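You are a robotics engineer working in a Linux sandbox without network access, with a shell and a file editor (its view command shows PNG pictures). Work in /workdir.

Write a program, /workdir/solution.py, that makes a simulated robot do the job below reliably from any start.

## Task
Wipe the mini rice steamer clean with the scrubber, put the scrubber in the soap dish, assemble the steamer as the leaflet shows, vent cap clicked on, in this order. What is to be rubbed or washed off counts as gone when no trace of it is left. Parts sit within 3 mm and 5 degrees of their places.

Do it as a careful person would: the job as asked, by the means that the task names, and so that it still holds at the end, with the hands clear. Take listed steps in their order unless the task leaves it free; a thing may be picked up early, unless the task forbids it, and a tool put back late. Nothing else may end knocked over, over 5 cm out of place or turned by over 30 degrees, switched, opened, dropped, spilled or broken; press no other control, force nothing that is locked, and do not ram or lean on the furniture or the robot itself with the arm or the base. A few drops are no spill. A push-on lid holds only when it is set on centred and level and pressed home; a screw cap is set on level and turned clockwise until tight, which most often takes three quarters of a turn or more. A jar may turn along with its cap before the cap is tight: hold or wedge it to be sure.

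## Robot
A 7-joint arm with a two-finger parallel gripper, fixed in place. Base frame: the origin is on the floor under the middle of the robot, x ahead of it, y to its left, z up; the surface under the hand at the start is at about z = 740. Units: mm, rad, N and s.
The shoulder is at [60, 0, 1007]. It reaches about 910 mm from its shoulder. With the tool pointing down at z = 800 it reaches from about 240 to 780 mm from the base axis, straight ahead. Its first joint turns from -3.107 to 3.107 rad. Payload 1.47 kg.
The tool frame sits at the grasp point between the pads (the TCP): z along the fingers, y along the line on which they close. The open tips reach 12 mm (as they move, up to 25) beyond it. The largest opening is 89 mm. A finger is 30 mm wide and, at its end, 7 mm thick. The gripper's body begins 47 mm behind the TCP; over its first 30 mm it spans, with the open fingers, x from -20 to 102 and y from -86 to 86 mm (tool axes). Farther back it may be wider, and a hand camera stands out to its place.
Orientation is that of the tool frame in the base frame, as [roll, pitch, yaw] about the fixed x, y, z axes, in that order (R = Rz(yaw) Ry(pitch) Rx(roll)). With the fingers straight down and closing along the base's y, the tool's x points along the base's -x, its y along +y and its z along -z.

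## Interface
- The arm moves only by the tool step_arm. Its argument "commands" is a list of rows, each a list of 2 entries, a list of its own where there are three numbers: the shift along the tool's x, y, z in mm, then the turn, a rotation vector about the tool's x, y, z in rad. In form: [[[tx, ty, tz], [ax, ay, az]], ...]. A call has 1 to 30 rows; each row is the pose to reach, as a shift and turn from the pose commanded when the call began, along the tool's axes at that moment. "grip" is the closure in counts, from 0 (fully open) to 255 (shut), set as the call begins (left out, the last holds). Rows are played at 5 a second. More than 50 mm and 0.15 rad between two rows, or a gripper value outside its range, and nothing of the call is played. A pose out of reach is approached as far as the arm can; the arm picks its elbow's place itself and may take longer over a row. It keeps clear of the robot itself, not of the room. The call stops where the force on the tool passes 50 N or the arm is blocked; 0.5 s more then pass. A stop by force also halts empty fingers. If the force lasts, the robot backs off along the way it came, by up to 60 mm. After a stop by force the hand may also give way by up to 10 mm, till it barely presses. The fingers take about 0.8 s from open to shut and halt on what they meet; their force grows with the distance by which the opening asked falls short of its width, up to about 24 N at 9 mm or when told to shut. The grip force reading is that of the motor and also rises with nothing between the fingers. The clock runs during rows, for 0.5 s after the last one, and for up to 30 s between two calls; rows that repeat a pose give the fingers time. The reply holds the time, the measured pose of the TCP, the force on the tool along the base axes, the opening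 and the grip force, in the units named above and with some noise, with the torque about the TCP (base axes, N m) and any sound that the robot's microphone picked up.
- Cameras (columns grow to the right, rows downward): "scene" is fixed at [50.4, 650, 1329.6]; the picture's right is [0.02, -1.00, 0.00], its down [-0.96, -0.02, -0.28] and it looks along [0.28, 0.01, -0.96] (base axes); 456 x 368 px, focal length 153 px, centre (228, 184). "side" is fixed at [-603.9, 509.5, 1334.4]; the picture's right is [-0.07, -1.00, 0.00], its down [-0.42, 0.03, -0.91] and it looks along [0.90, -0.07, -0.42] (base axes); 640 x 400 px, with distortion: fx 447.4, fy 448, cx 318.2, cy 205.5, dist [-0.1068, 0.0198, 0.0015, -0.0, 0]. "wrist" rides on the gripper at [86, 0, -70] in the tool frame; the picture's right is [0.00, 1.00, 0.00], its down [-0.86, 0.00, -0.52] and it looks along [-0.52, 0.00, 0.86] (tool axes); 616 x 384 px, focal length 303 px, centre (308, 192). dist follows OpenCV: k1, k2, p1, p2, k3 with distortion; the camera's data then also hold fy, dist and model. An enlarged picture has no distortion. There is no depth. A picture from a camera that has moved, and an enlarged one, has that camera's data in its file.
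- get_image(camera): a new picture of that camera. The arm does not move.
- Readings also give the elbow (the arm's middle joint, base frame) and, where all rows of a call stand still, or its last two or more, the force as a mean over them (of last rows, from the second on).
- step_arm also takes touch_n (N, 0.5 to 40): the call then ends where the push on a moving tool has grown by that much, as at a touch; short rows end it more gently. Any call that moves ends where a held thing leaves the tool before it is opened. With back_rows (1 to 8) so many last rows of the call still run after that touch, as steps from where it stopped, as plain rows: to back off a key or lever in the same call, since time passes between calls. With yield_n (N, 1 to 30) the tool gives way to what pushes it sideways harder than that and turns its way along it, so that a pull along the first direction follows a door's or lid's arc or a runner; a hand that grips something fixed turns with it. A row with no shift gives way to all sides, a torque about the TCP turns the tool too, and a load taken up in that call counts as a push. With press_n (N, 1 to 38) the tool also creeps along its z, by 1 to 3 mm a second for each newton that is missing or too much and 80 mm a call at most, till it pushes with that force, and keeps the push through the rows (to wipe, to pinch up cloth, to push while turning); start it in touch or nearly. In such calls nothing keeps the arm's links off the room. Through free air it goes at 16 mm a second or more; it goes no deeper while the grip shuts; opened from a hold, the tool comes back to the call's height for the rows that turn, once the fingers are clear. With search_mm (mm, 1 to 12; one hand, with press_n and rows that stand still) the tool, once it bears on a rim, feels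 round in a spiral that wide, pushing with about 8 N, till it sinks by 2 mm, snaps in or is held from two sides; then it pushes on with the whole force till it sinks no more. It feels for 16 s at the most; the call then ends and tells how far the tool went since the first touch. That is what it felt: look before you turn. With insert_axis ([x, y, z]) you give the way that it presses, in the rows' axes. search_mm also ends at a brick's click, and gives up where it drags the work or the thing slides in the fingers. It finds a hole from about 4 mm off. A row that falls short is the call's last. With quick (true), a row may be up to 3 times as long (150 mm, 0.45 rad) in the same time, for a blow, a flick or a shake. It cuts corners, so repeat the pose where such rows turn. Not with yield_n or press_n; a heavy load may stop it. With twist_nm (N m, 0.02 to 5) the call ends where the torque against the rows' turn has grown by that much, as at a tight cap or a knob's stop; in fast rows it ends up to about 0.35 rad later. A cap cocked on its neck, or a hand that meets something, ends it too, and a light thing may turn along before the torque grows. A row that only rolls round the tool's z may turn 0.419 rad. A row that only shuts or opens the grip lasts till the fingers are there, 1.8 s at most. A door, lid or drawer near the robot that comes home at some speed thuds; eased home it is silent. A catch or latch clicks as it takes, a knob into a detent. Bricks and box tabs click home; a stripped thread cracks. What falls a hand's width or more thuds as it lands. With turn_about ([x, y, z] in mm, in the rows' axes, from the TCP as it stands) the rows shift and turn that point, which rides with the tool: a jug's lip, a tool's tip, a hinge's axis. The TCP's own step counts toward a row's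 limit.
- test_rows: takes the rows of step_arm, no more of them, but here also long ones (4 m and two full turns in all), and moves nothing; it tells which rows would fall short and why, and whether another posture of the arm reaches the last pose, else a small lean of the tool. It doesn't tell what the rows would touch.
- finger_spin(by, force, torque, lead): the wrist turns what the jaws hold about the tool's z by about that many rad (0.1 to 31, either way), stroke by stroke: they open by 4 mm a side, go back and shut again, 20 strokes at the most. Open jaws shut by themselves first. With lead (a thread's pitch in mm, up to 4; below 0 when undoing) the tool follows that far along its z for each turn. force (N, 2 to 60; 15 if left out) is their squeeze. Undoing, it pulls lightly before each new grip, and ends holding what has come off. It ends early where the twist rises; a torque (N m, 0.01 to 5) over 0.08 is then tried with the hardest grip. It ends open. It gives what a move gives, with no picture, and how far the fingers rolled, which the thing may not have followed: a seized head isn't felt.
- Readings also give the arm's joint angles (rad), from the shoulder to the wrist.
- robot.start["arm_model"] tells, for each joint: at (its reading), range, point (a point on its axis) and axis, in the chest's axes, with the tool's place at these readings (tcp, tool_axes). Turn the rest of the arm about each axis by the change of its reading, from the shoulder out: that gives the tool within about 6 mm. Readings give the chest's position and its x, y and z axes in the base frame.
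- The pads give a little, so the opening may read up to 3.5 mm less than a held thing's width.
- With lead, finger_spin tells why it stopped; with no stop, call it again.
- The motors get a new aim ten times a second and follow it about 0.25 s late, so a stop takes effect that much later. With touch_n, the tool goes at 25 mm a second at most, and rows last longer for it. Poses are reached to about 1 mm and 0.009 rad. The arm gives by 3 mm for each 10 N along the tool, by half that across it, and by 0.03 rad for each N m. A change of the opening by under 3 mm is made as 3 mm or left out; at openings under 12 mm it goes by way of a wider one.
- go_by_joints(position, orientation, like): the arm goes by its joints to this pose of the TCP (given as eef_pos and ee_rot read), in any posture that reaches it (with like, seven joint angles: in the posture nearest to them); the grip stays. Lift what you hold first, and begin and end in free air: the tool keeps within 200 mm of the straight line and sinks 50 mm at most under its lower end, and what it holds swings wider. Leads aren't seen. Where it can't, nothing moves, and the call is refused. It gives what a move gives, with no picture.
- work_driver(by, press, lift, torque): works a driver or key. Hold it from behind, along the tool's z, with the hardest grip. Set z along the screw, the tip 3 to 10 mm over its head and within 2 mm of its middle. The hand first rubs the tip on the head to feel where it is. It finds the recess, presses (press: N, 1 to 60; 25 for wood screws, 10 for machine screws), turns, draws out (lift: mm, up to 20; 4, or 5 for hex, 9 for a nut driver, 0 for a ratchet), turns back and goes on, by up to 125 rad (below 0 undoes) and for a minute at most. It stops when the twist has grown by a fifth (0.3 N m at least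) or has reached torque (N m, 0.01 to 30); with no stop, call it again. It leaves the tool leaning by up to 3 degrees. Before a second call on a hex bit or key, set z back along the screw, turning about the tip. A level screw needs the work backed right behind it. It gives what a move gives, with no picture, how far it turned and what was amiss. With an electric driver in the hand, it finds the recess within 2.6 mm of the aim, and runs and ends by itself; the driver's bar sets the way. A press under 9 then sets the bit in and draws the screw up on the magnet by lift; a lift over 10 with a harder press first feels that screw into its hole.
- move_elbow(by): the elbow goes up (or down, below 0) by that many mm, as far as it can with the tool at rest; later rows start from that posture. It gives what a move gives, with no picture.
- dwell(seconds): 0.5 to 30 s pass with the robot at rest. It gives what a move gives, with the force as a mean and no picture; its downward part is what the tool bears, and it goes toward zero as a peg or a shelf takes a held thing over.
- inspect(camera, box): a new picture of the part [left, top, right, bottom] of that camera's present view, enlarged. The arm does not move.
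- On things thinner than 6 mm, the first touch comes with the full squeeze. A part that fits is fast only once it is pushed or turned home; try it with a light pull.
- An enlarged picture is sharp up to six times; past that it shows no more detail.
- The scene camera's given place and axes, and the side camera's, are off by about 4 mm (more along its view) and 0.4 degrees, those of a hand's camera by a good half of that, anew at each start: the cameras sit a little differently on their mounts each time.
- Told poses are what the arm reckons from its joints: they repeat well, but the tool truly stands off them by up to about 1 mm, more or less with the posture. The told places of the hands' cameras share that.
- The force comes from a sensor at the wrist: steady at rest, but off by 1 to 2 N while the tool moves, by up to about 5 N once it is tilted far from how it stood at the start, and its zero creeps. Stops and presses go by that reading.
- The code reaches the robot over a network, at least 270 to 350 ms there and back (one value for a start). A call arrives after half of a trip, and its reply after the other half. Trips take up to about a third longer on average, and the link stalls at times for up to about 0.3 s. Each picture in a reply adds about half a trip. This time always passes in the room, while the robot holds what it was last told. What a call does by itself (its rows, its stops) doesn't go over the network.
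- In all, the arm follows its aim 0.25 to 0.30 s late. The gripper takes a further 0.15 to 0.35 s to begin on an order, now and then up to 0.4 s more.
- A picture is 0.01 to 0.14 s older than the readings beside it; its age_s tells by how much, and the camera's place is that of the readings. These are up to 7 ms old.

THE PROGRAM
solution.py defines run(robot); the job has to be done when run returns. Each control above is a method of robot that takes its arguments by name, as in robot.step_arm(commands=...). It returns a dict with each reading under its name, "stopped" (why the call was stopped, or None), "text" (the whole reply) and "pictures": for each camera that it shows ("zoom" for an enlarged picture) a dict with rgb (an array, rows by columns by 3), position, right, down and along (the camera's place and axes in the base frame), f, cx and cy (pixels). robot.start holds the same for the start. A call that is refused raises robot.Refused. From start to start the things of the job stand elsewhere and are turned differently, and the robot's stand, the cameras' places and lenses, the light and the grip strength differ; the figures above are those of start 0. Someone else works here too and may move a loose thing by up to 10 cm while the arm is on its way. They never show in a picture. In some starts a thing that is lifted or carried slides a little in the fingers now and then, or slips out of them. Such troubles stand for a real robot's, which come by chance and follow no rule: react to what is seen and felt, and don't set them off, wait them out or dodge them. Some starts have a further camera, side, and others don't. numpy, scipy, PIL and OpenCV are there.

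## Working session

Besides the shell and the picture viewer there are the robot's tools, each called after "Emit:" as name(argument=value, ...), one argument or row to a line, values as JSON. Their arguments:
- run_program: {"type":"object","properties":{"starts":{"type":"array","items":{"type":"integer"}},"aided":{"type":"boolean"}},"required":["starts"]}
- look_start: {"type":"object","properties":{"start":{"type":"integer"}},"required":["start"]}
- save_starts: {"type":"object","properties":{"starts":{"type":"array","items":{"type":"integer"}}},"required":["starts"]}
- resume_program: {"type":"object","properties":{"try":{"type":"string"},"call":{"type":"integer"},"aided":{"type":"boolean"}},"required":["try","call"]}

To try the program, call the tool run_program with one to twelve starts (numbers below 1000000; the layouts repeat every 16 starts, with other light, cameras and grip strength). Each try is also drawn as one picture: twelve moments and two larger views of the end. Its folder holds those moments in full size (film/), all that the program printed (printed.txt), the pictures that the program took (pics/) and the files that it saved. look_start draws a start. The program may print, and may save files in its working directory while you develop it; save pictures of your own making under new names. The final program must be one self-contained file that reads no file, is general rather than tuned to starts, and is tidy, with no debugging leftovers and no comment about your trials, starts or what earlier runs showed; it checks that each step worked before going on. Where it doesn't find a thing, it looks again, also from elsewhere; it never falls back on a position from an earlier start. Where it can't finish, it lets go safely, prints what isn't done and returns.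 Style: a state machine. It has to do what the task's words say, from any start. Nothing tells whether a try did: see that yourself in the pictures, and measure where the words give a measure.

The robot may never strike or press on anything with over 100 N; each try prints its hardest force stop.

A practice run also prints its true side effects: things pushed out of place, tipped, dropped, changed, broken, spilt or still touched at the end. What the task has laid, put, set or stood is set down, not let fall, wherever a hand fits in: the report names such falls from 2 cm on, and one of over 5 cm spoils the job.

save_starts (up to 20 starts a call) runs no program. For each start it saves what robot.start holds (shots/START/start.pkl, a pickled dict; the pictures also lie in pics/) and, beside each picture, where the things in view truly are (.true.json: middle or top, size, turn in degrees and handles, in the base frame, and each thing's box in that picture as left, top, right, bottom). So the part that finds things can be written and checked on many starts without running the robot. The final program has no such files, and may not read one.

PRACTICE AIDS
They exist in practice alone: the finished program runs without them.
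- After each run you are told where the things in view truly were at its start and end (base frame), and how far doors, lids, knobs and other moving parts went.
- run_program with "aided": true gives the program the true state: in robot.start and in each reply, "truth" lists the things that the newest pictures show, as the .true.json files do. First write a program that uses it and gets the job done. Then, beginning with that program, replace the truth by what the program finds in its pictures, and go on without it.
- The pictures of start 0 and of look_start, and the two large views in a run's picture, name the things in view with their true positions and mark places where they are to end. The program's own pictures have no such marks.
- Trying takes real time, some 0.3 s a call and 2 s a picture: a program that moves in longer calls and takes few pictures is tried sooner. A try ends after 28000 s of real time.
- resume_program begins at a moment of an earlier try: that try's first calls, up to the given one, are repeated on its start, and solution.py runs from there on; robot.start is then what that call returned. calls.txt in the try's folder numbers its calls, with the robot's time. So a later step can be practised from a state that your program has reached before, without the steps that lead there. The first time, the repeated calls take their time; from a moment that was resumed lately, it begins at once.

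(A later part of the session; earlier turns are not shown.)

View /workdir/v/side0.png

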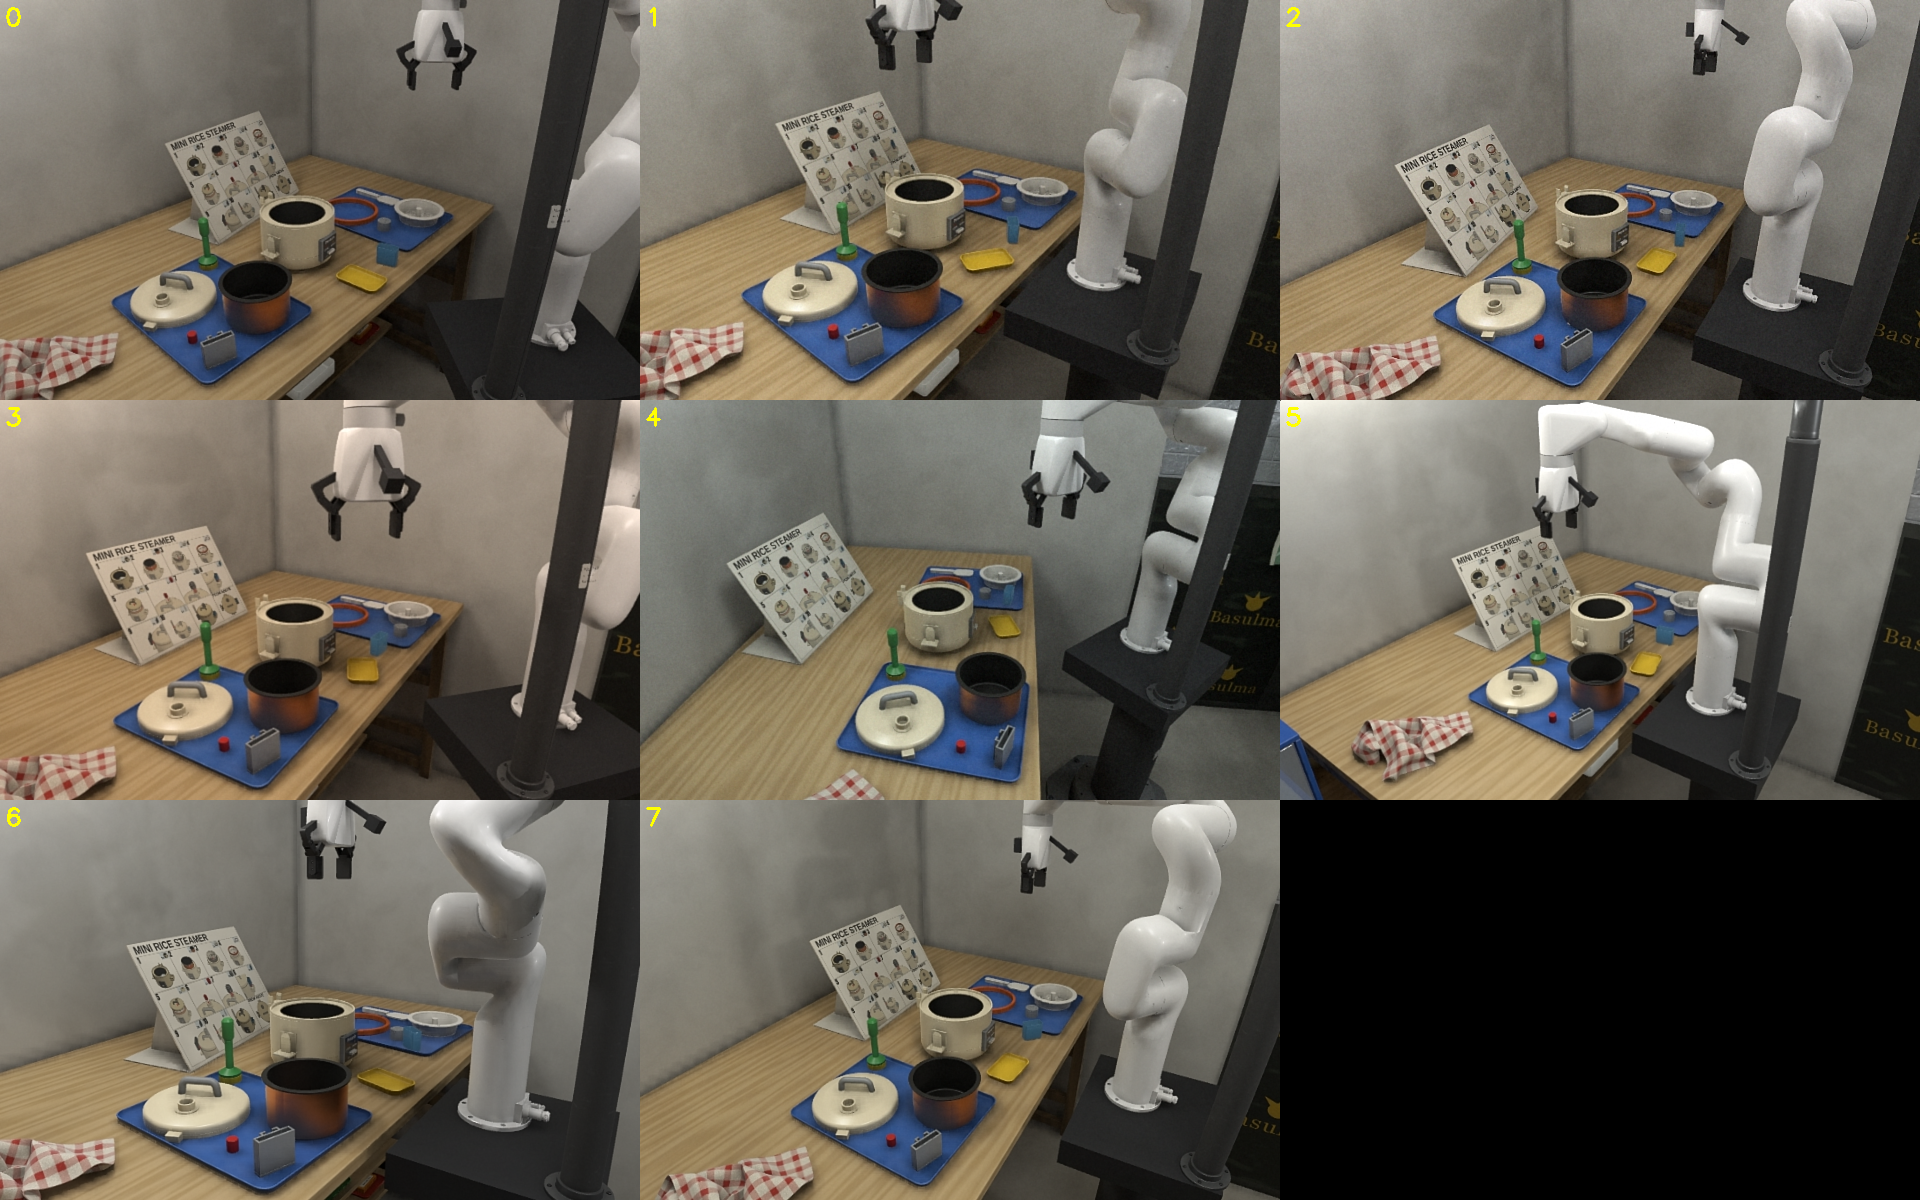

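View /workdir/v/wrist0.png

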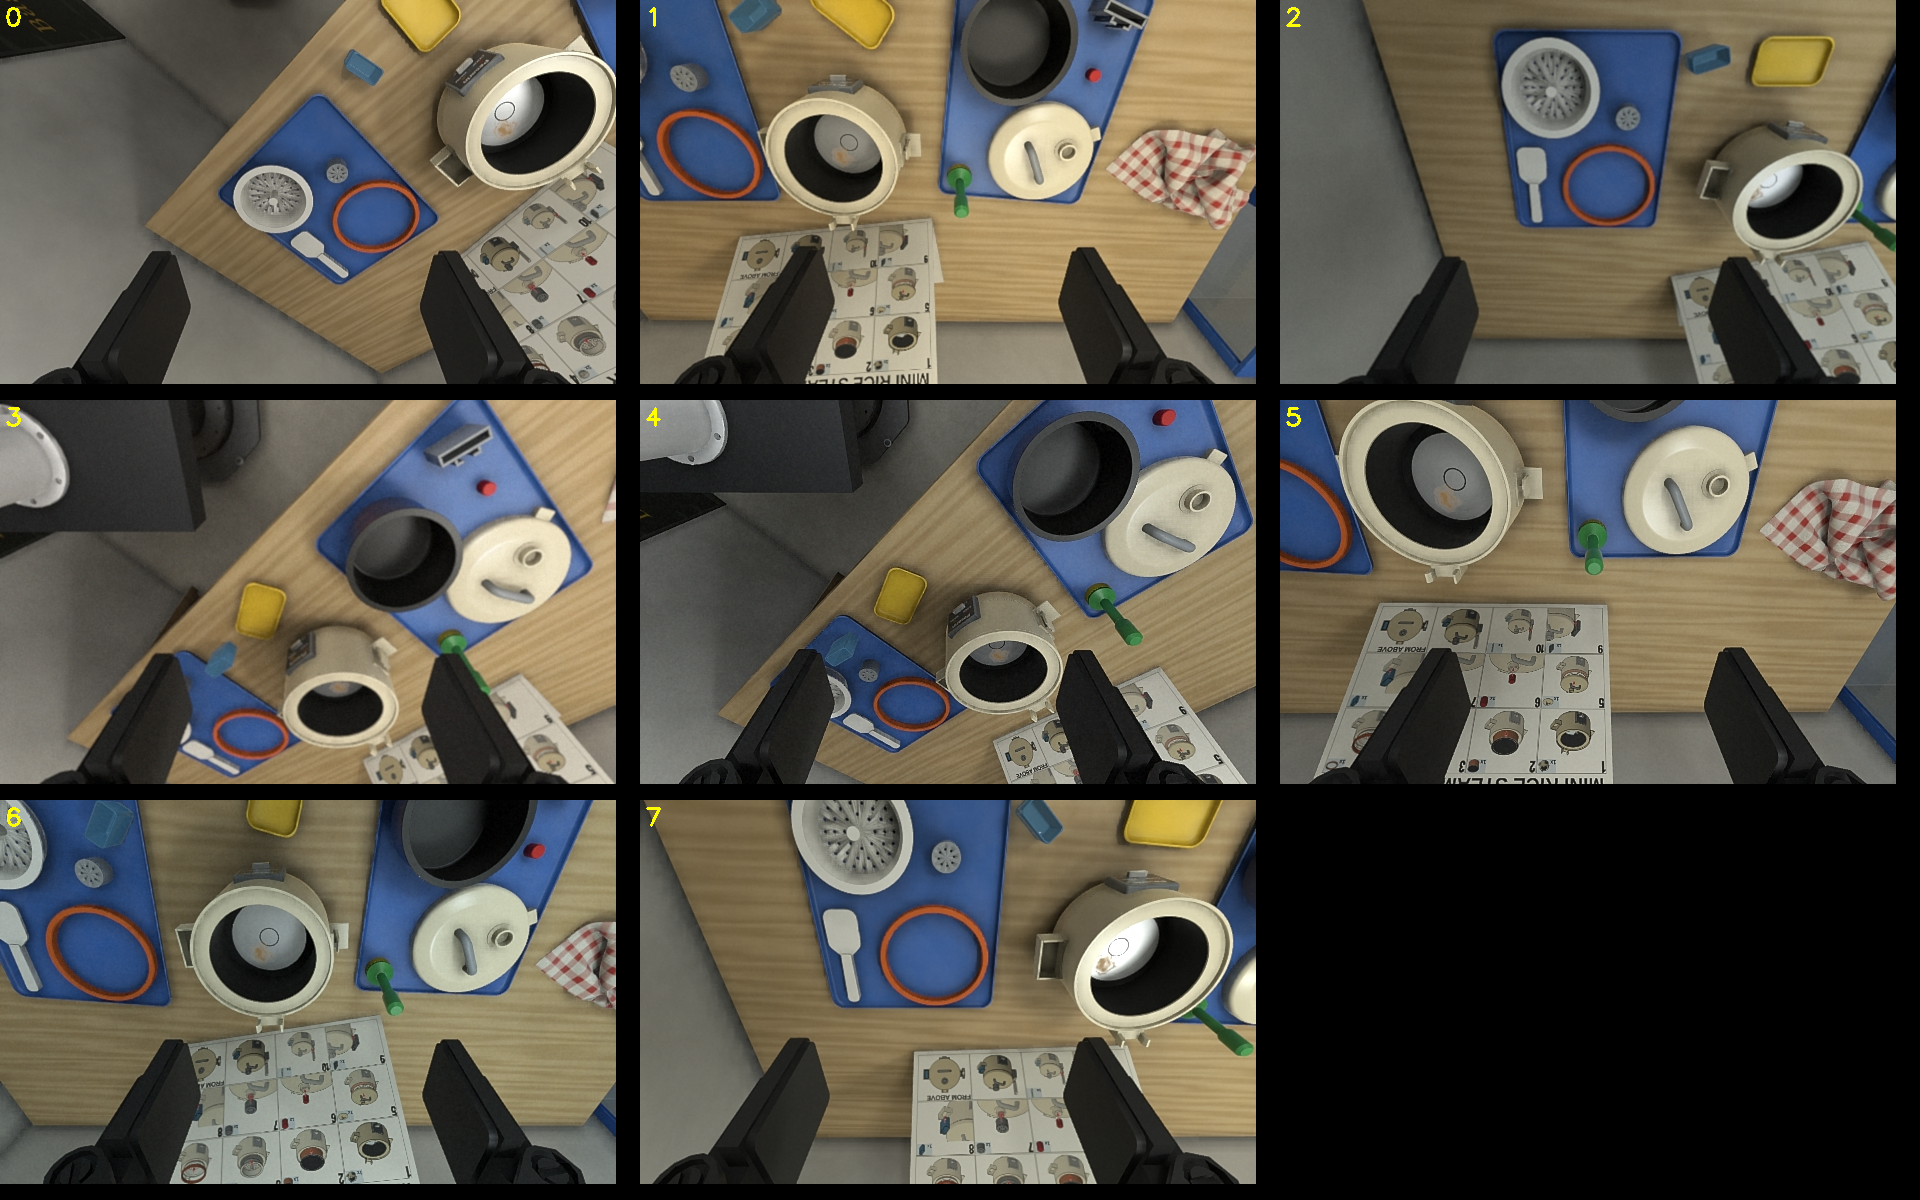

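View /workdir/v/scene1.png

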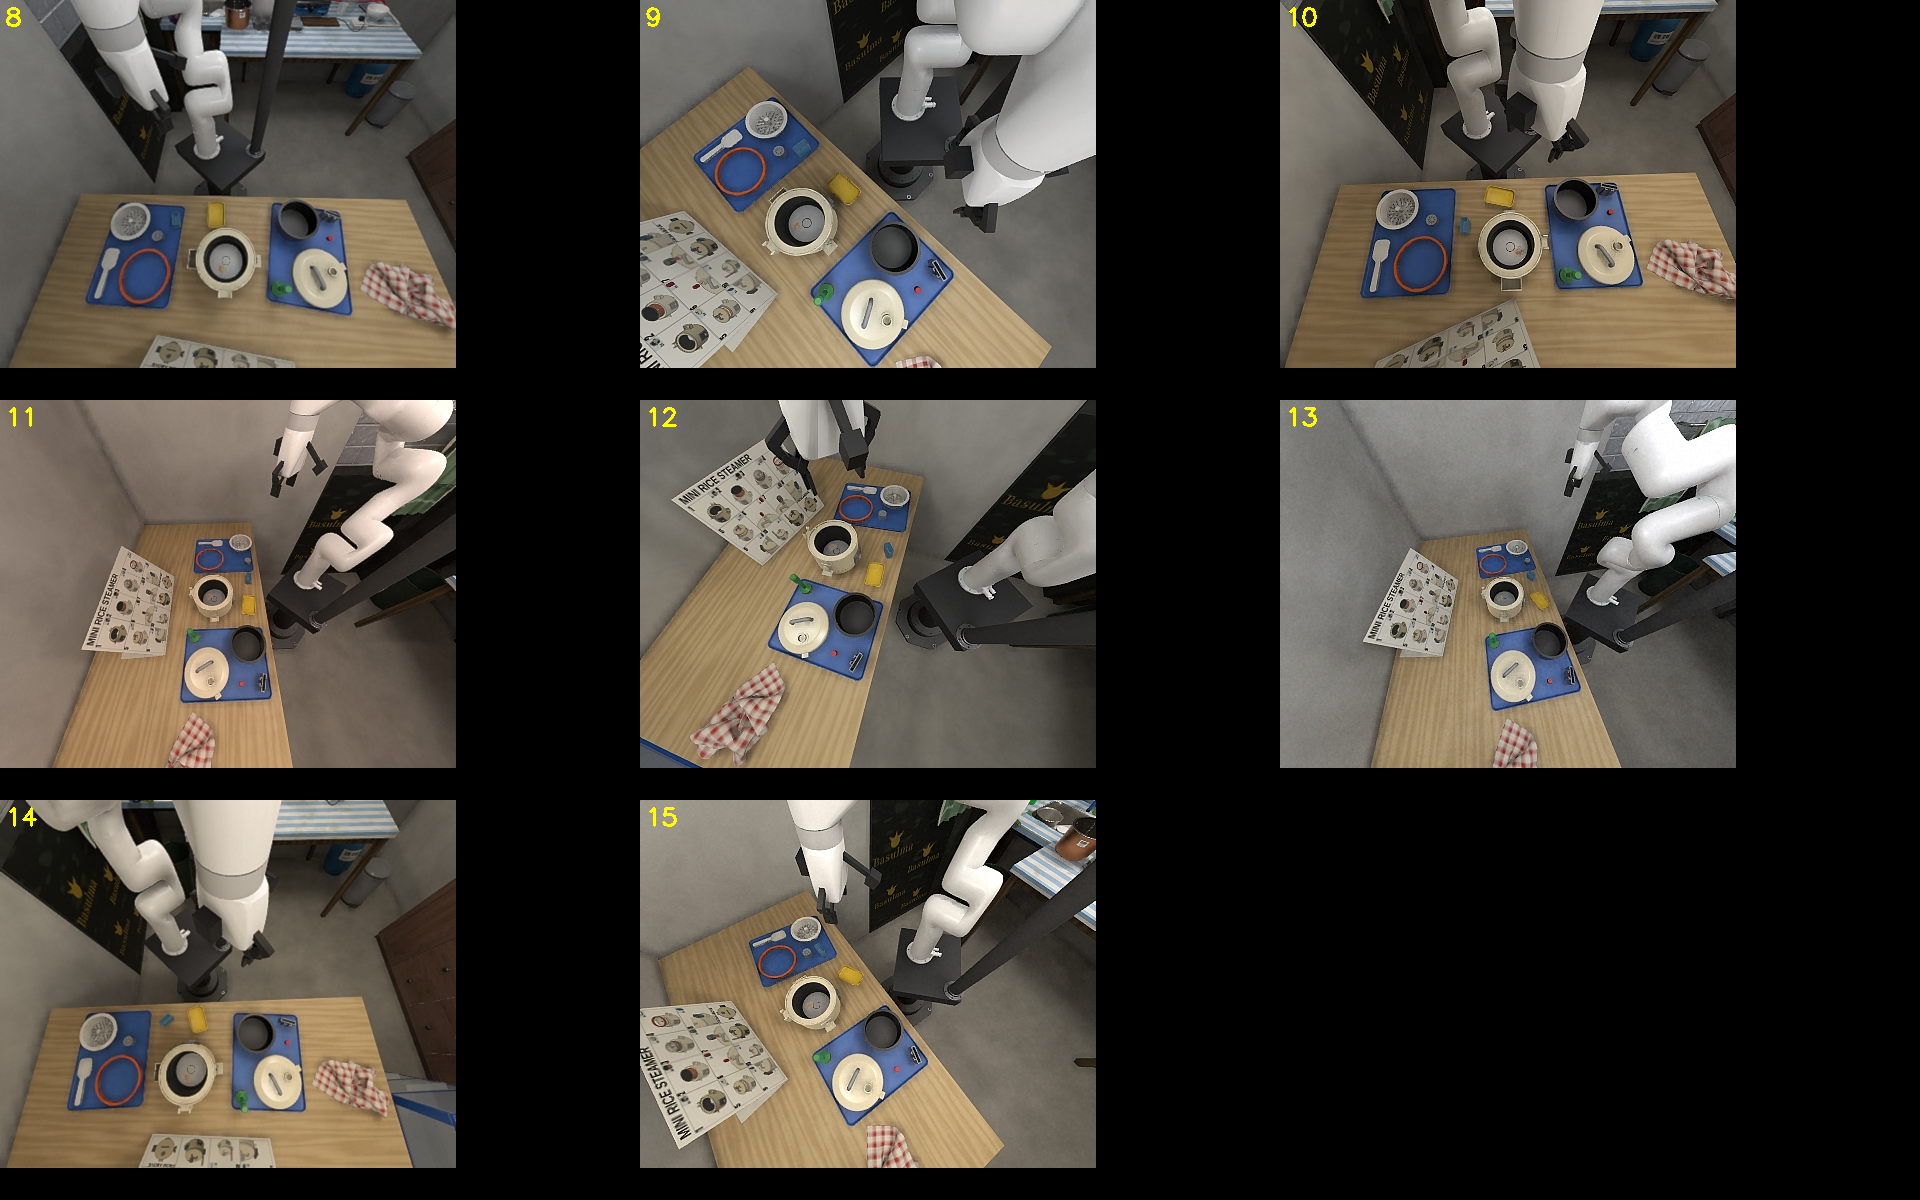

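```bash
cd /workdir; mkdir -p dev; cat > dev/base.py <<'EOF'
import numpy as np, cv2, pickle, os, time
from scipy.spatial.transform import Rotation as Rot

CAM_T = np.array([86.,0,-70])
CAM_R = np.array([[0,1,0],[-0.855,0,-0.5187],[-0.5187,0,0.855]]).T  # columns right, down, along

def down(yaw):
    """tool down; tool x points along azimuth yaw"""
    c,s=np.cos(yaw),np.sin(yaw)
    return np.array([[c,s,0],[s,-c,0],[0,0,-1.]])

class Arm:
    def __init__(s, robot):
        s.r=robot; s.last=robot.start; s.n=0
        s.take(robot.start)
    def take(s,rep):
        s.last=rep
        if 'eef_pos' in rep:
            s.p=np.array(rep['eef_pos'],float); s.R=Rot.from_euler('xyz',rep['ee_rot']).as_matrix()
        return rep
    def rows(s,p,R,step=45.,turn=0.14):
        d=s.R.T@(np.array(p,float)-s.p); rv=Rot.from_matrix(s.R.T@R).as_rotvec()
        n=int(max(1,np.ceil(np.linalg.norm(d)/step),np.ceil(np.linalg.norm(rv)/turn)))
        return [[(d*k/n).tolist(),(rv*k/n).tolist()] for k in range(1,n+1)]
    def move(s,p,R=None,step=45.,turn=0.14,**kw):
        R=s.R if R is None else R
        while True:
            rows=s.rows(p,R,step,turn)
            rep=s.take(s.r.step_arm(commands=rows[:30],**kw))
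            if len(rows)<=30 or rep['stopped']: break
        print('move',np.round(p,1),'->',s.p,rep['stopped'],'F',rep['force'],'gap',rep['finger_gap'])
        return rep
    def cam_to(s,pos,target,up=(0,0,1)):
        a=np.array(target,float)-pos; a/=np.linalg.norm(a)
        r=np.cross(a,up); r/=np.linalg.norm(r); d=np.cross(a,r)
        R=np.array([r,d,a]).T@CAM_R.T
        return s.move(np.array(pos)-R@CAM_T,R)
    def save(s,name,pic):
        pickle.dump(pic,open(name+'.pkl','wb')); cv2.imwrite(name+'.png',pic['rgb'][...,::-1])
EOF
cat > dev/e1.py <<'EOF'
def run(robot):
    a=Arm(robot)
    print(os.getcwd(), os.listdir('.'))
    rep=a.cam_to(np.array([470.,40,1130]),[800,40,870],up=(0,0,-1))
    print(rep['text']); print({k:v for k,v in rep.items() if k not in('text','pictures')}); print(rep['pictures'].keys())
    rep=robot.get_image(camera='wrist'); print(rep['text']); print(rep.keys())
    for i in range(3):
        for j in range(2):
            rep=robot.inspect(camera='wrist',box=[108+130*i,20+130*j,108+130*i+150,20+130*j+150])
    print(rep['text']); print({k:(v if k!='rgb' else v.shape) for k,v in rep['pictures']['zoom'].items()})
EOF
cat dev/base.py dev/e1.py > solution.py
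```

```text
(no output)
```

Emit:
run_program(
  starts=[1],
  aided=true,
)

```text
start 1: the program ran to its end; ended at 7 s after 8 calls; force stops 0; side effects: none; picture: runs/002_start1/film.png
truly, at the start (base frame, mm): scrubber middle [549.0, 252.0, 809.0], turned 85.0 degrees; mini rice steamer middle [470.0, 65.0, 812.0], turned -90.0 degrees; wand dish top [277.0, 95.0, 744.0], turned 52.0 degrees; mini steamer pot middle [322.0, 321.0, 787.0], turned 85.0 degrees; steam basket middle [330.0, -294.0, 761.0], turned 90.0 degrees; sealing ring middle [511.0, -198.0, 752.0], turned 90.0 degrees; mini steamer lid middle [500.0, 401.0, 776.0], turned 23.0 degrees; steam valve middle [368.0, 457.0, 754.0], turned 85.0 degrees; drip cup middle [286.0, -38.0, 764.0], turned -147.0 degrees; paddle holder middle [289.0, 461.0, 771.0], turned -20.0 degrees; mini rice paddle middle [511.0, -338.0, 750.0], turned 39.0 degrees; vent cap middle [373.0, -174.0, 757.0], turned 90.0 degrees
truly, at the end (base frame, mm): scrubber middle [549.0, 252.0, 809.0], turned 85.0 degrees; mini rice steamer middle [470.0, 65.0, 812.0], turned -90.0 degrees; wand dish top [277.0, 95.0, 744.0], turned 52.0 degrees; mini steamer pot middle [322.0, 321.0, 787.0], turned 85.0 degrees; steam basket middle [330.0, -294.0, 761.0], turned 90.0 degrees; sealing ring middle [511.0, -198.0, 752.0], turned 90.0 degrees; mini steamer lid middle [500.0, 401.0, 776.0], turned 23.0 degrees; steam valve middle [368.0, 457.0, 754.0], turned 85.0 degrees; drip cup middle [286.0, -38.0, 764.0], turned -147.0 degrees; paddle holder middle [289.0, 461.0, 771.0], turned -20.0 degrees; mini rice paddle middle [511.0, -338.0, 750.0], turned 39.0 degrees; vent cap middle [373.0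, -174.0, 757.0], turned 90.0 degrees; leaflet middle [773.0, 1.0, 873.0], turned -83.0 degrees
, 'grip_force': 0.0, 'joint angles': [0.623, -0.169, -0.489, 1.957, -0.147, 0.983, -2.958], 'elbow': [71.0, -22.0, 1304.0], "joints allow a turn about the tool's z of": [6.109, -0.175], 'chest position': [-0.0, -0.0, 1007.0], 'chest axes': [[1.0, 0.0, 0.0], [0.0, 1.0, 0.0], [0.0, 0.0, 1.0]], 'truth': [{'name': 'scrubber', 'centre': [549.0, 252.0, 809.0], 'size': [46.0, 46.0, 130.0], 'yaw': 85.0, 'tilt': 0, 'foot_top_z': [744.0, 874.0]}, {'name': 'mini rice steamer', 'centre': [470.0, 65.0, 812.0], 'size': [244.0, 211.0, 144.0], 'yaw': -90.0, 'tilt': 0, 'foot_top_z': [740.0, 884.0]}, {'name': 'wand dish', 'top': [277.0, 95.0, 744.0], 'size': [100.0, 60.0], 'yaw': 52.0}, {'name': 'mini steamer pot', 'centre': [322.0, 321.0, 787.0], 'size': [147.0, 147.0, 87.0], 'yaw': 85.0, 'tilt': 0, 'foot_top_z': [744.0, 831.0]}, {'name': 'steam basket', 'centre': [330.0, -294.0, 761.0], 'size': [145.0, 145.0, 35.0], 'yaw': 90.0, 'tilt': 0, 'foot_top_z': [744.0, 779.0]}, {'name': 'sealing ring', 'centre': [511.0, -198.0, 752.0], 'size': [170.0, 170.0, 16.0], 'yaw': 90.0, 'tilt': 0, 'foot_top_z': [744.0, 760.0]}, {'name': 'mini steamer lid', 'centre': [500.0, 401.0, 776.0], 'size': [184.0, 198.0, 63.0], 'yaw': 23.0, 'tilt': 0, 'foot_top_z': [744.0, 807.0]}, {'name': 'steam valve', 'centre': [368.0, 457.0, 754.0], 'size': [19.0, 19.0, 21.0], 'yaw': 85.0, 'tilt': 0, 'foot_top_z': [744.0, 765.0]}, {'name': 'drip cup', 'centre': [286.0, -38.0, 764.0], 'size': [26.0, 52.0, 48.0], 'yaw': -147.0, 'tilt': 0, 'foot_top_z': [740.0, 788.0]}, {'name': 'paddle holder', 'centre': [289.0, 461.0, 771.0], 'size': [23.0, 60.0, 55.0], 'yaw': -20.0, 'tilt': 0, 'foot_top_z': [744.0, 799.0]}, {'name': 'mini rice paddle',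 'centre': [511.0, -338.0, 750.0], 'size': [13.0, 50.0, 160.0], 'yaw': 39.0, 'tilt': 90, 'foot_top_z': [744.0, 757.0]}, {'name': 'vent cap', 'centre': [373.0, -174.0, 757.0], 'size': [38.0, 38.0, 27.0], 'yaw': 90.0, 'tilt': 0, 'foot_top_z': [744.0, 771.0]}, {'name': 'leaflet', 'centre': [773.0, 1.0, 873.0], 'size': [420.0, 193.0, 265.0], 'yaw': -83.0, 'tilt': 0, 'foot_top_z': [740.0, 1005.0]}]}
dict_keys([])
taken
dict_keys(['stopped', 'text', 'taken', 'truth', 'pictures'])
2.56 times; it has an f, cx and cy of its own
{'position': array([ 471.1,   40. , 1130.4]), 'right': array([-1.5e-03,  1.0e+00,  9.0e-04]), 'down': array([6.196e-01, 2.000e-04, 7.849e-01]), 'along': array([ 0.7849,  0.0017, -0.6196]), 'f': 775.1, 'cx': -37.6, 'cy': 107.5, 'age_s': 0.021, 'rgb': (384, 616, 3)}
```

```bash
cd /workdir; ls -R runs/002_start1; cat runs/002_start1/calls.txt; head -c 1500 runs/002_start1/printed.txt
```

```text
runs/002_start1:
calls.txt
film
film.png
pics
printed.txt
solution.py

runs/002_start1/film:
00_0s.png
01_0s.png
02_0s.png
03_5s.png
04_5s.png
05_5s.png
06_5s.png
07_5s.png
08_5s.png
09_7s.png
10_7s.png
11_7s.png

runs/002_start1/pics:
000_scene.json
000_scene.png
000_side.json
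000_side.png
000_wrist.json
000_wrist.png
002_wrist.json
002_wrist.png
003_zoom.json
003_zoom.png
004_zoom.json
004_zoom.png
005_zoom.json
005_zoom.png
006_zoom.json
006_zoom.png
008_zoom.json
008_zoom.png
009_zoom.json
009_zoom.png
1 2.9 s step_arm
2 3.2 s get_image
3 3.8 s inspect
4 4.3 s inspect
5 4.8 s inspect
6 5.3 s inspect
7 5.8 s inspect
8 6.3 s inspect
/workdir/runs/002_start1 ['.link', 'solution.py', 'printed.txt', 'pics']
move [ 575.1   40.  1094.6] -> [ 575.6   41.2 1094.2] None F [0.3, -0.3, -0.1] gap 88.9
time: 2.9
eef_pos: [575.6, 41.2, 1094.2]
ee_rot: [3.14, 0.358, -3.14]
force: [0.3, -0.3, -0.1]
torque: [0.04, 0.05, 0.0]
finger_gap: 88.9
grip_force: 0.0
joint angles: [0.623, -0.169, -0.489, 1.957, -0.147, 0.983, -2.958]
elbow: [71.0, -22.0, 1304.0]
joints allow a turn about the tool's z of: [6.109, -0.175]
chest position: [-0.0, -0.0, 1007.0]
chest axes: [[1.0, 0.0, 0.0], [0.0, 1.0, 0.0], [0.0, 0.0, 1.0]]
{'stopped': None, 'time': 2.9, 'eef_pos': [575.6, 41.2, 1094.2], 'ee_rot': [3.14, 0.358, -3.14], 'force': [0.3, -0.3, -0.1], 'torque': [0.04, 0.05, 0.0], 'finger_gap': 88.9, 'grip_force': 0.0, 'joint angles': [0.623, -0.169, -0.489, 1.957, -0.147, 0.983, -2.958], 'elbow': [71.0, -22.0, 1304.0], "joints allow a turn about the tool's z of": [6.109, -0.175], 'chest position': [-0.0, -0.0, 1007.0], 'chest axes': [[1.0, 0.0, 0.0], [0.0, 1.0, 0.0], [0.0, 0.0, 1.0]], 'truth': [{'name': 'scrubber', 'centre': [549.0, 252.0, 809.0], 'size': [46.0, 46.0, 130.0], 'yaw': 85.0, 'tilt': 0, 'foot_top_z': [744.0, 874.0]}, {'name': 'mini rice steamer', 'centre': [470.0, 65.0, 812.0], 'size': [244.0, 211.0, 144.0], 'yaw': -90.0, 'tilt': 0, 'foot_top_z': [740.0, 884.0]}, {'name': 'wand dish', 'top': [277.0, 95.0, 744.0], 'size': [100.0, 60.0], 'yaw': 52.0}, {'name': 'mini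 steamer pot', 'centre': [322.0, 321.0, 787.0], 'size': [147.0, 
```

View /workdir/runs/002_start1/pics/002_wrist.png

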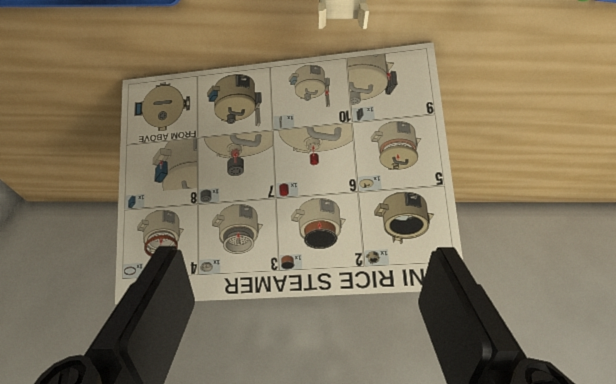

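```bash
cd /workdir; cat >> dev/base.py <<'EOF'
    def zoom(s,name,P,half,cam='wrist'):
        """enlarged picture about world point P, half = half-height in mm"""
        Rc=s.R@CAM_R; pc=s.p+s.R@CAM_T
        q=Rc.T@(np.array(P,float)-pc); u=308+302.8*q[0]/q[2]; v=192+302.8*q[1]/q[2]; h=max(32,302.8*half/q[2]); w=h*616/384
        box=[int(max(0,u-w)),int(max(0,v-h)),int(min(616,u+w)),int(min(384,v+h))]
        pic=s.r.inspect(camera='wrist',box=box)['pictures']['zoom']
        s.save(name,pic); return pic
    def pic(s,name,cam='wrist'):
        pic=s.r.get_image(camera=cam)['pictures'][cam]; s.save(name,pic); return pic
EOF
cat > dev/e1.py <<'EOF'
def run(robot):
    a=Arm(robot)
    rep=a.cam_to(np.array([500.,30,1130]),[850,-10,950],up=(0,0,-1))
    a.pic('all')
    c=np.array([773.,1,873]); ex=np.array([np.cos(np.radians(-83)),np.sin(np.radians(-83)),0]); n=np.array([np.cos(np.radians(7)),np.sin(np.radians(7)),0])
    ey=n*0.5+np.array([0,0,0.866])
    for j in range(3):
        for i in range(4):
            a.zoom(f'p{j}{i}',c+ex*(i-1.5)*100+ey*(70-88*j)-n*12,52)
EOF
cat dev/base.py dev/e1.py > solution.py
```

```text
(no output)
```

Emit:
run_program(
  starts=[1],
)

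```text
start 1: the program ran to its end; ended at 9 s after 14 calls; force stops 0; side effects: none; picture: runs/003_start1/film.png
truly, at the start (base frame, mm): scrubber middle [549.0, 252.0, 809.0], turned 85.0 degrees; mini rice steamer middle [470.0, 65.0, 812.0], turned -90.0 degrees; wand dish top [277.0, 95.0, 744.0], turned 52.0 degrees; mini steamer pot middle [322.0, 321.0, 787.0], turned 85.0 degrees; steam basket middle [330.0, -294.0, 761.0], turned 90.0 degrees; sealing ring middle [511.0, -198.0, 752.0], turned 90.0 degrees; mini steamer lid middle [500.0, 401.0, 776.0], turned 23.0 degrees; steam valve middle [368.0, 457.0, 754.0], turned 85.0 degrees; drip cup middle [286.0, -38.0, 764.0], turned -147.0 degrees; paddle holder middle [289.0, 461.0, 771.0], turned -20.0 degrees; mini rice paddle middle [511.0, -338.0, 750.0], turned 39.0 degrees; vent cap middle [373.0, -174.0, 757.0], turned 90.0 degrees
truly, at the end (base frame, mm): scrubber middle [549.0, 252.0, 809.0], turned 85.0 degrees; mini rice steamer middle [470.0, 65.0, 812.0], turned -90.0 degrees; wand dish top [277.0, 95.0, 744.0], turned 52.0 degrees; mini steamer pot middle [322.0, 321.0, 787.0], turned 85.0 degrees; steam basket middle [330.0, -294.0, 761.0], turned 90.0 degrees; sealing ring middle [511.0, -198.0, 752.0], turned 90.0 degrees; mini steamer lid middle [500.0, 401.0, 776.0], turned 23.0 degrees; steam valve middle [368.0, 457.0, 754.0], turned 85.0 degrees; drip cup middle [286.0, -38.0, 764.0], turned -147.0 degrees; paddle holder middle [289.0, 461.0, 771.0], turned -20.0 degrees; mini rice paddle middle [511.0, -338.0, 750.0], turned 39.0 degrees; vent cap middle [373.0, -174.0, 757.0], turned 90.0 degrees; leaflet middle [773.0, 1.0, 873.0], turned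 -83.0 degrees
move [ 609.2   17.5 1115.6] -> [ 608.9   16.7 1115.6] None F [0.6, -0.2, -0.4] gap 88.9
```

```bash
cd /workdir; cat > dev/mont.py <<'EOF'
import sys,cv2,numpy as np,os
# usage: mont.py out cols [rot] files...
out=sys.argv[1]; cols=int(sys.argv[2]); fs=sys.argv[3:]
rot=False; sc=1.0
if fs[0]=='rot': rot=True; fs=fs[1:]
if fs[0].startswith('s='): sc=float(fs[0][2:]); fs=fs[1:]
ims=[]
for f in fs:
    im=cv2.imread(f)
    if rot: im=im[::-1,::-1].copy()
    if sc!=1: im=cv2.resize(im,None,fx=sc,fy=sc,interpolation=cv2.INTER_AREA if sc<1 else cv2.INTER_CUBIC)
    cv2.putText(im,os.path.basename(f)[:-4],(3,14),0,0.5,(0,255,255),1); ims.append(im)
H=max(i.shape[0] for i in ims); W=max(i.shape[1] for i in ims)
rows=(len(ims)+cols-1)//cols
M=np.zeros((rows*H,cols*W,3),np.uint8)
for k,im in enumerate(ims): M[k//cols*H:k//cols*H+im.shape[0],k%cols*W:k%cols*W+im.shape[1]]=im
cv2.imwrite(out,M)
EOF
python3 dev/mont.py v/a.png 3 rot runs/003_start1/p??.png
```

```text
(no output)
```

View /workdir/v/a.png

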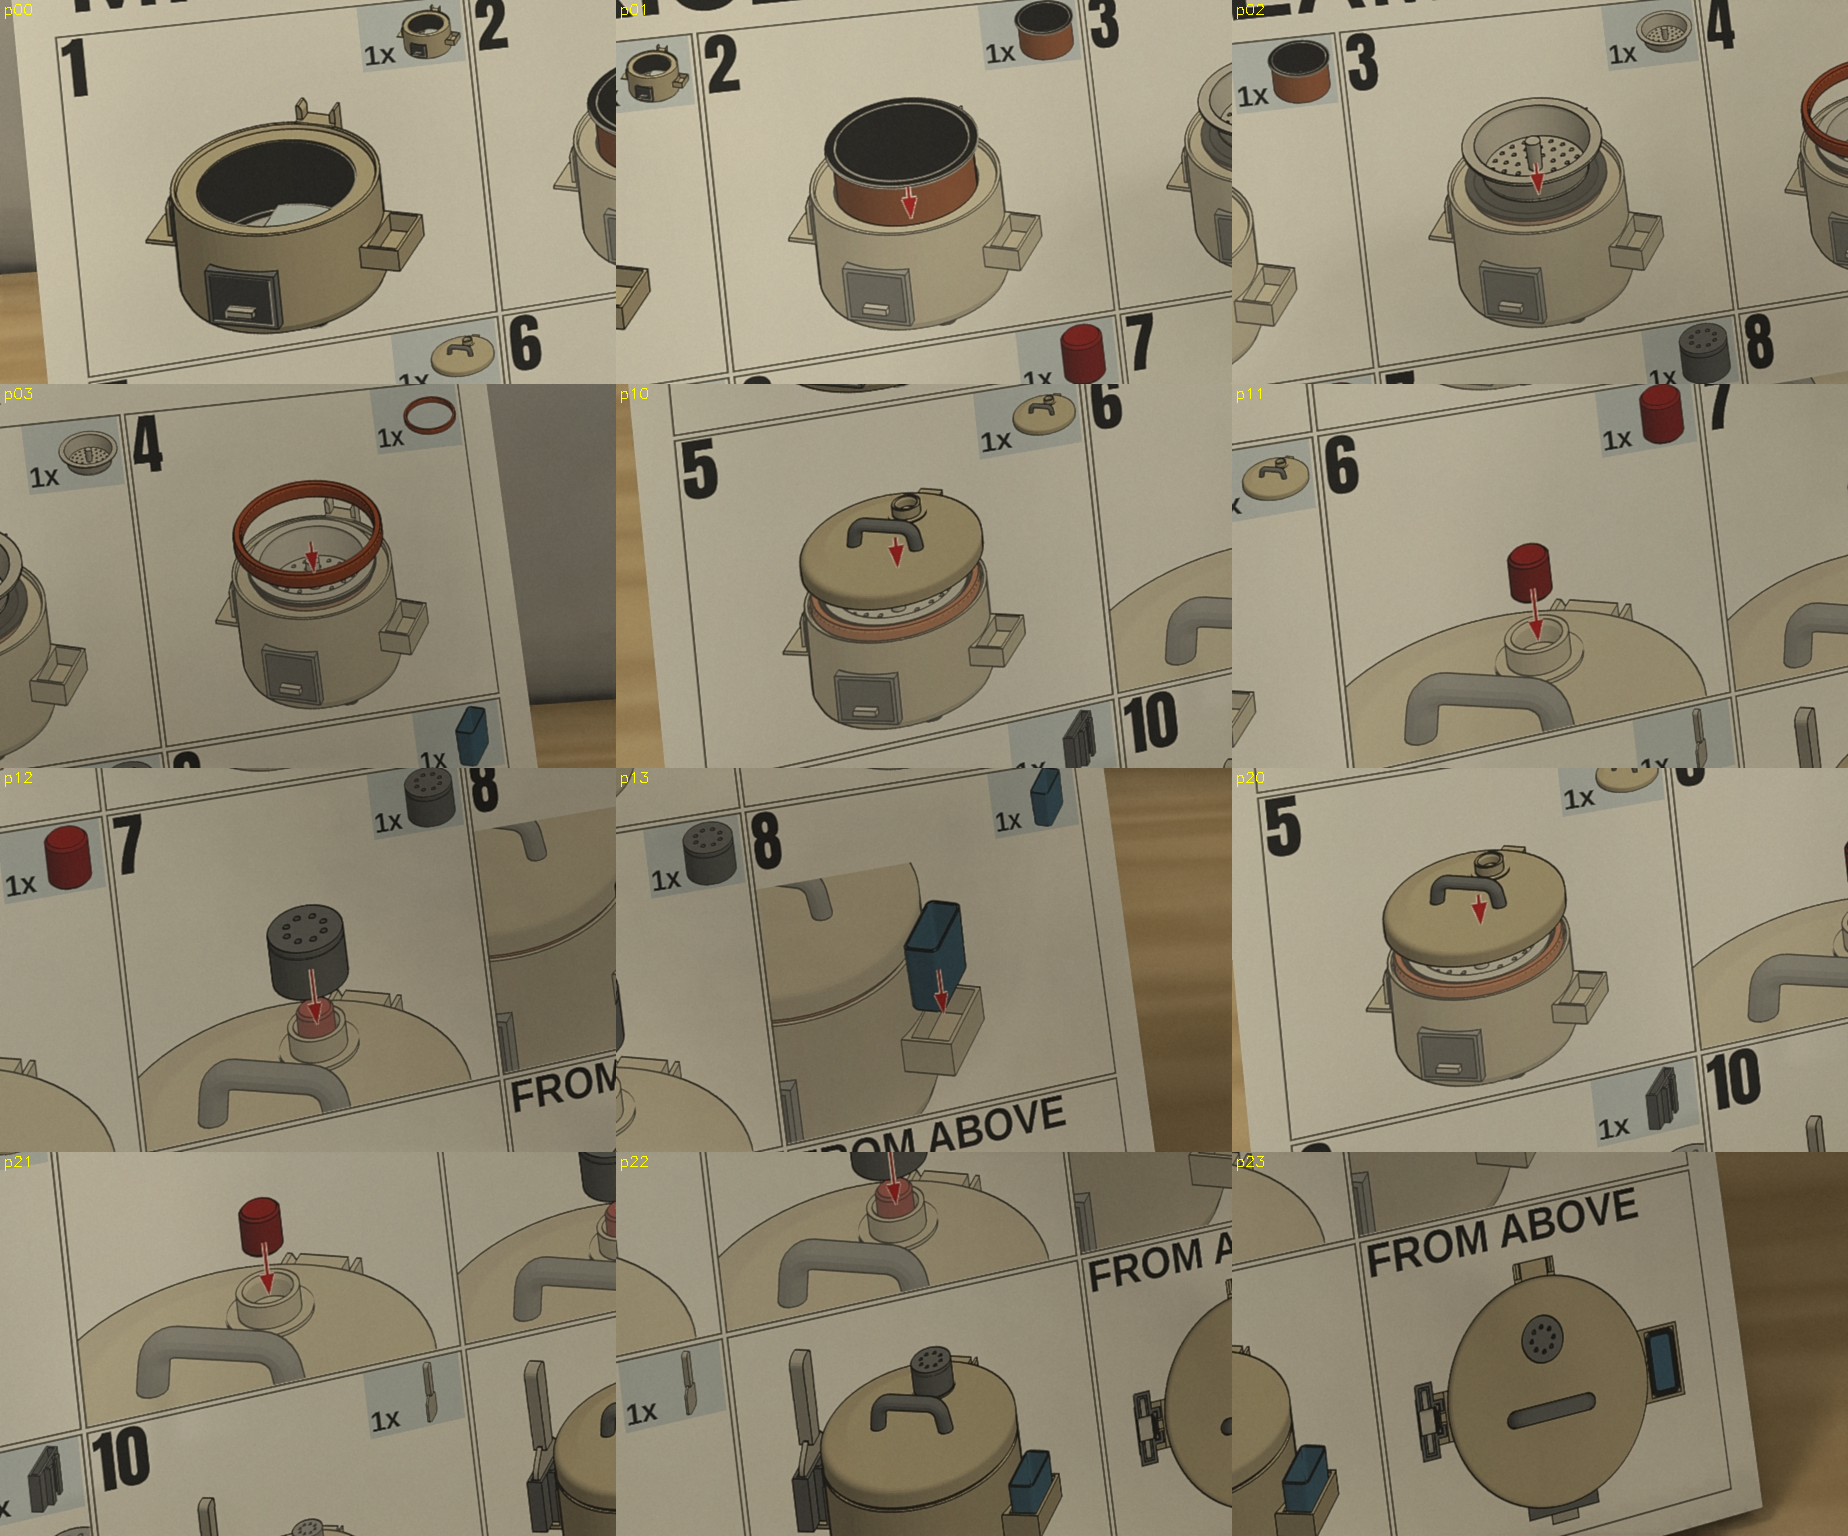

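```bash
cd /workdir; cat > dev/base.py <<'EOF'
import numpy as np, cv2, pickle, os, time
from scipy.spatial.transform import Rotation as Rot
rad=np.radians
CAM_T = np.array([86.,0,-70.7])
CAM_R = np.array([[0,1,0],[-0.855,0,-0.5187],[-0.5187,0,0.855]]).T  # columns right, down, along
def wrap(a): return (a+np.pi)%(2*np.pi)-np.pi
def down(yaw):
    c,s=np.cos(yaw),np.sin(yaw)
    return np.array([[c,s,0],[s,-c,0],[0,0,-1.]])
def rv(v): return Rot.from_rotvec(v).as_matrix()
def split(R):
    z=R[:,2]; ax=np.cross([0,0,-1.],z); n=np.linalg.norm(ax)
    sw=ax/n*np.arctan2(n,-z[2]) if n>1e-9 else np.zeros(3)
    x=rv(-sw)@R[:,0]
    return sw,np.arctan2(x[1],x[0])
def azim(p): return np.arctan2(p[1],p[0]-60)
def pitched(yaw,a):
    """a>0: the tool's z leans toward its own +x side (camera goes up and looks more straight down)"""
    return down(yaw)@rv([0,a,0])

class Arm:
    def __init__(s, robot):
        s.r=robot; s.last=robot.start; s.n=0
        s.take(robot.start); s.cp=s.p.copy(); s.cR=s.R.copy()
    def take(s,rep):
        s.last=rep
        if 'eef_pos' in rep:
            s.p=np.array(rep['eef_pos'],float); s.R=Rot.from_euler('xyz',rep['ee_rot']).as_matrix(); s.q=np.array(rep['joint angles'])
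        return rep
    def path(s,p,R,step,turn):
        p=np.array(p,float)
        s0,y0=split(s.R); s1,y1=split(R)
        g=azim(s.p)-s.q[6]; y0=g+wrap(y0-g)
        if abs(wrap(y1-y0))<0.5 and np.linalg.norm(p-s.p)<150: y1=y0+wrap(y1-y0)
        else: y1=azim(p)+wrap(y1-azim(p))
        n=int(max(1,np.ceil(np.linalg.norm(p-s.p)/step),np.ceil((abs(y1-y0)+np.linalg.norm(s1-s0))/turn)))
        return [(s.p+(p-s.p)*t, rv(s0+(s1-s0)*t)@down(y0+(y1-y0)*t)) for t in np.arange(1,n+1)/n]
    def play(s,poses,**kw):
        while poses:
            rows=[[(s.R.T@(p-s.p)).tolist(),Rot.from_matrix(s.R.T@R).as_rotvec().tolist()] for p,R in poses[:20]]
            rep=s.take(s.r.step_arm(commands=rows,**kw)); poses=poses[20:]
            if rep['stopped']: break
        return rep
    def move(s,p,R=None,step=45.,turn=0.14,**kw):
        R=s.R if R is None else R
        rep=s.play(s.path(p,R,step,turn),**kw)
        print('move',np.round(p,1),'->',s.p,'dR %.3f'%Rot.from_matrix(s.R.T@R).magnitude(),rep['stopped'],'F',rep['force'],'T',rep['torque'],'gap',rep['finger_gap'],'q',s.q)
        return rep
    def view(s,P,az,th,d,safe=1020):
        R=pitched(rad(az),rad(31.24-th)); a=(R@CAM_R)[:,2]
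        p=np.array(P,float)-d*a-R@CAM_T
        if safe:
            if s.p[2]<safe-5: s.move([s.p[0],s.p[1],safe])
            if p[2]<safe: s.move([p[0],p[1],safe],R)
        return s.move(p,R)
    def save(s,name,pic):
        pic=dict(pic); pic['p']=s.p; pic['R']=s.R; pic['q']=s.q
        pickle.dump(pic,open(name+'.pkl','wb')); cv2.imwrite(name+'.png',pic['rgb'][...,::-1])
    def zoom(s,name,P,half,cam='wrist'):
        Rc=s.R@CAM_R; pc=s.p+s.R@CAM_T
        q=Rc.T@(np.array(P,float)-pc); u=308+302.8*q[0]/q[2]; v=192+302.8*q[1]/q[2]; h=max(32,302.8*half/q[2]); w=h*616/384
        box=[int(max(0,u-w)),int(max(0,v-h)),int(min(616,u+w)),int(min(384,v+h))]
        pic=s.r.inspect(camera='wrist',box=box)['pictures']['zoom']
        s.save(name,pic); return pic
    def pic(s,name,cam='wrist'):
        pic=s.r.get_image(camera=cam)['pictures'][cam]; s.save(name,pic); return pic
EOF
cat > dev/e1.py <<'EOF'
def run(robot):
    a=Arm(robot)
    c=np.array([773.,1,873]); ex=np.array([np.cos(np.radians(-83)),np.sin(np.radians(-83)),0]); n=np.array([np.cos(np.radians(7)),np.sin(np.radians(7)),0])
    ey=n*0.5+np.array([0,0,0.866])
    a.view([760,60,820],170,55,330,safe=0)
    for i in range(3):
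        a.zoom(f'L{i}',c+ex*(i-1.5)*100+ey*(-125)-n*12,56)
    def S(name,P,az,th,d,half):
        a.view(P,az,th,d); a.zoom(name,P,half)
    S('st_top',[470,65,880],90,0,290,115)
    a.zoom('st_top_in',[470,65,790],70)
    a.zoom('st_top_rail',[470,170,830],35)
    a.zoom('st_top_pocket',[470,-45,830],40)
    a.zoom('st_top_fork',[570,65,880],30)
    S('st_rail_top',[470,172,830],90,0,260,30)
    S('st_rail_a',[470,168,820],90,50,290,55)
    S('st_rail_b',[470,168,820],130,45,290,55)
    S('st_rim',[470,65,870],90,50,300,100)
    S('lid_top',[500,401,780],90,0,300,110)
    S('lid_a',[500,401,780],113,55,300,70)
    S('lid_b',[500,401,780],23,55,300,70)
    S('valve_a',[368,457,754],90,50,260,20)
    S('holder_top',[289,461,790],90,0,230,30)
    S('holder_a',[289,461,775],-20,45,280,40)
    S('holder_b',[289,461,775],70,55,280,40)
    S('holder_c',[289,461,775],140,55,280,40)
    S('pot_top',[322,321,830],90,0,250,85)
    S('pot_a',[322,321,800],150,65,300,60)
    S('scrub_a',[549,252,809],140,55,330,75)
    S('st_pocket_top',[470,-48,830],-90,0,260,35)
    S('st_pocket_a',[470,-48,830],-90,50,290,55)
    S('st_fork',[570,65,880],-90,50,280,30)
    S('ring_top',[511,-198,755],-90,0,290,95)
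    S('ring_a',[511,-198,755],-90,60,300,55)
    S('paddle_top',[511,-338,750],-51,0,280,60)
    S('paddle_a',[511,-338,750],-51,60,300,55)
    S('basket_top',[330,-294,770],-90,0,260,80)
    S('basket_a',[330,-294,765],-90,60,300,50)
    S('cap_a',[373,-174,757],-40,55,300,25)
    S('cup_top',[286,-38,780],-90,0,250,35)
    S('cup_a',[286,-38,764],-100,50,320,40)
    S('dish',[277,95,745],90,0,300,60)
EOF
cat dev/base.py dev/e1.py > solution.py
```

```text
(no output)
```

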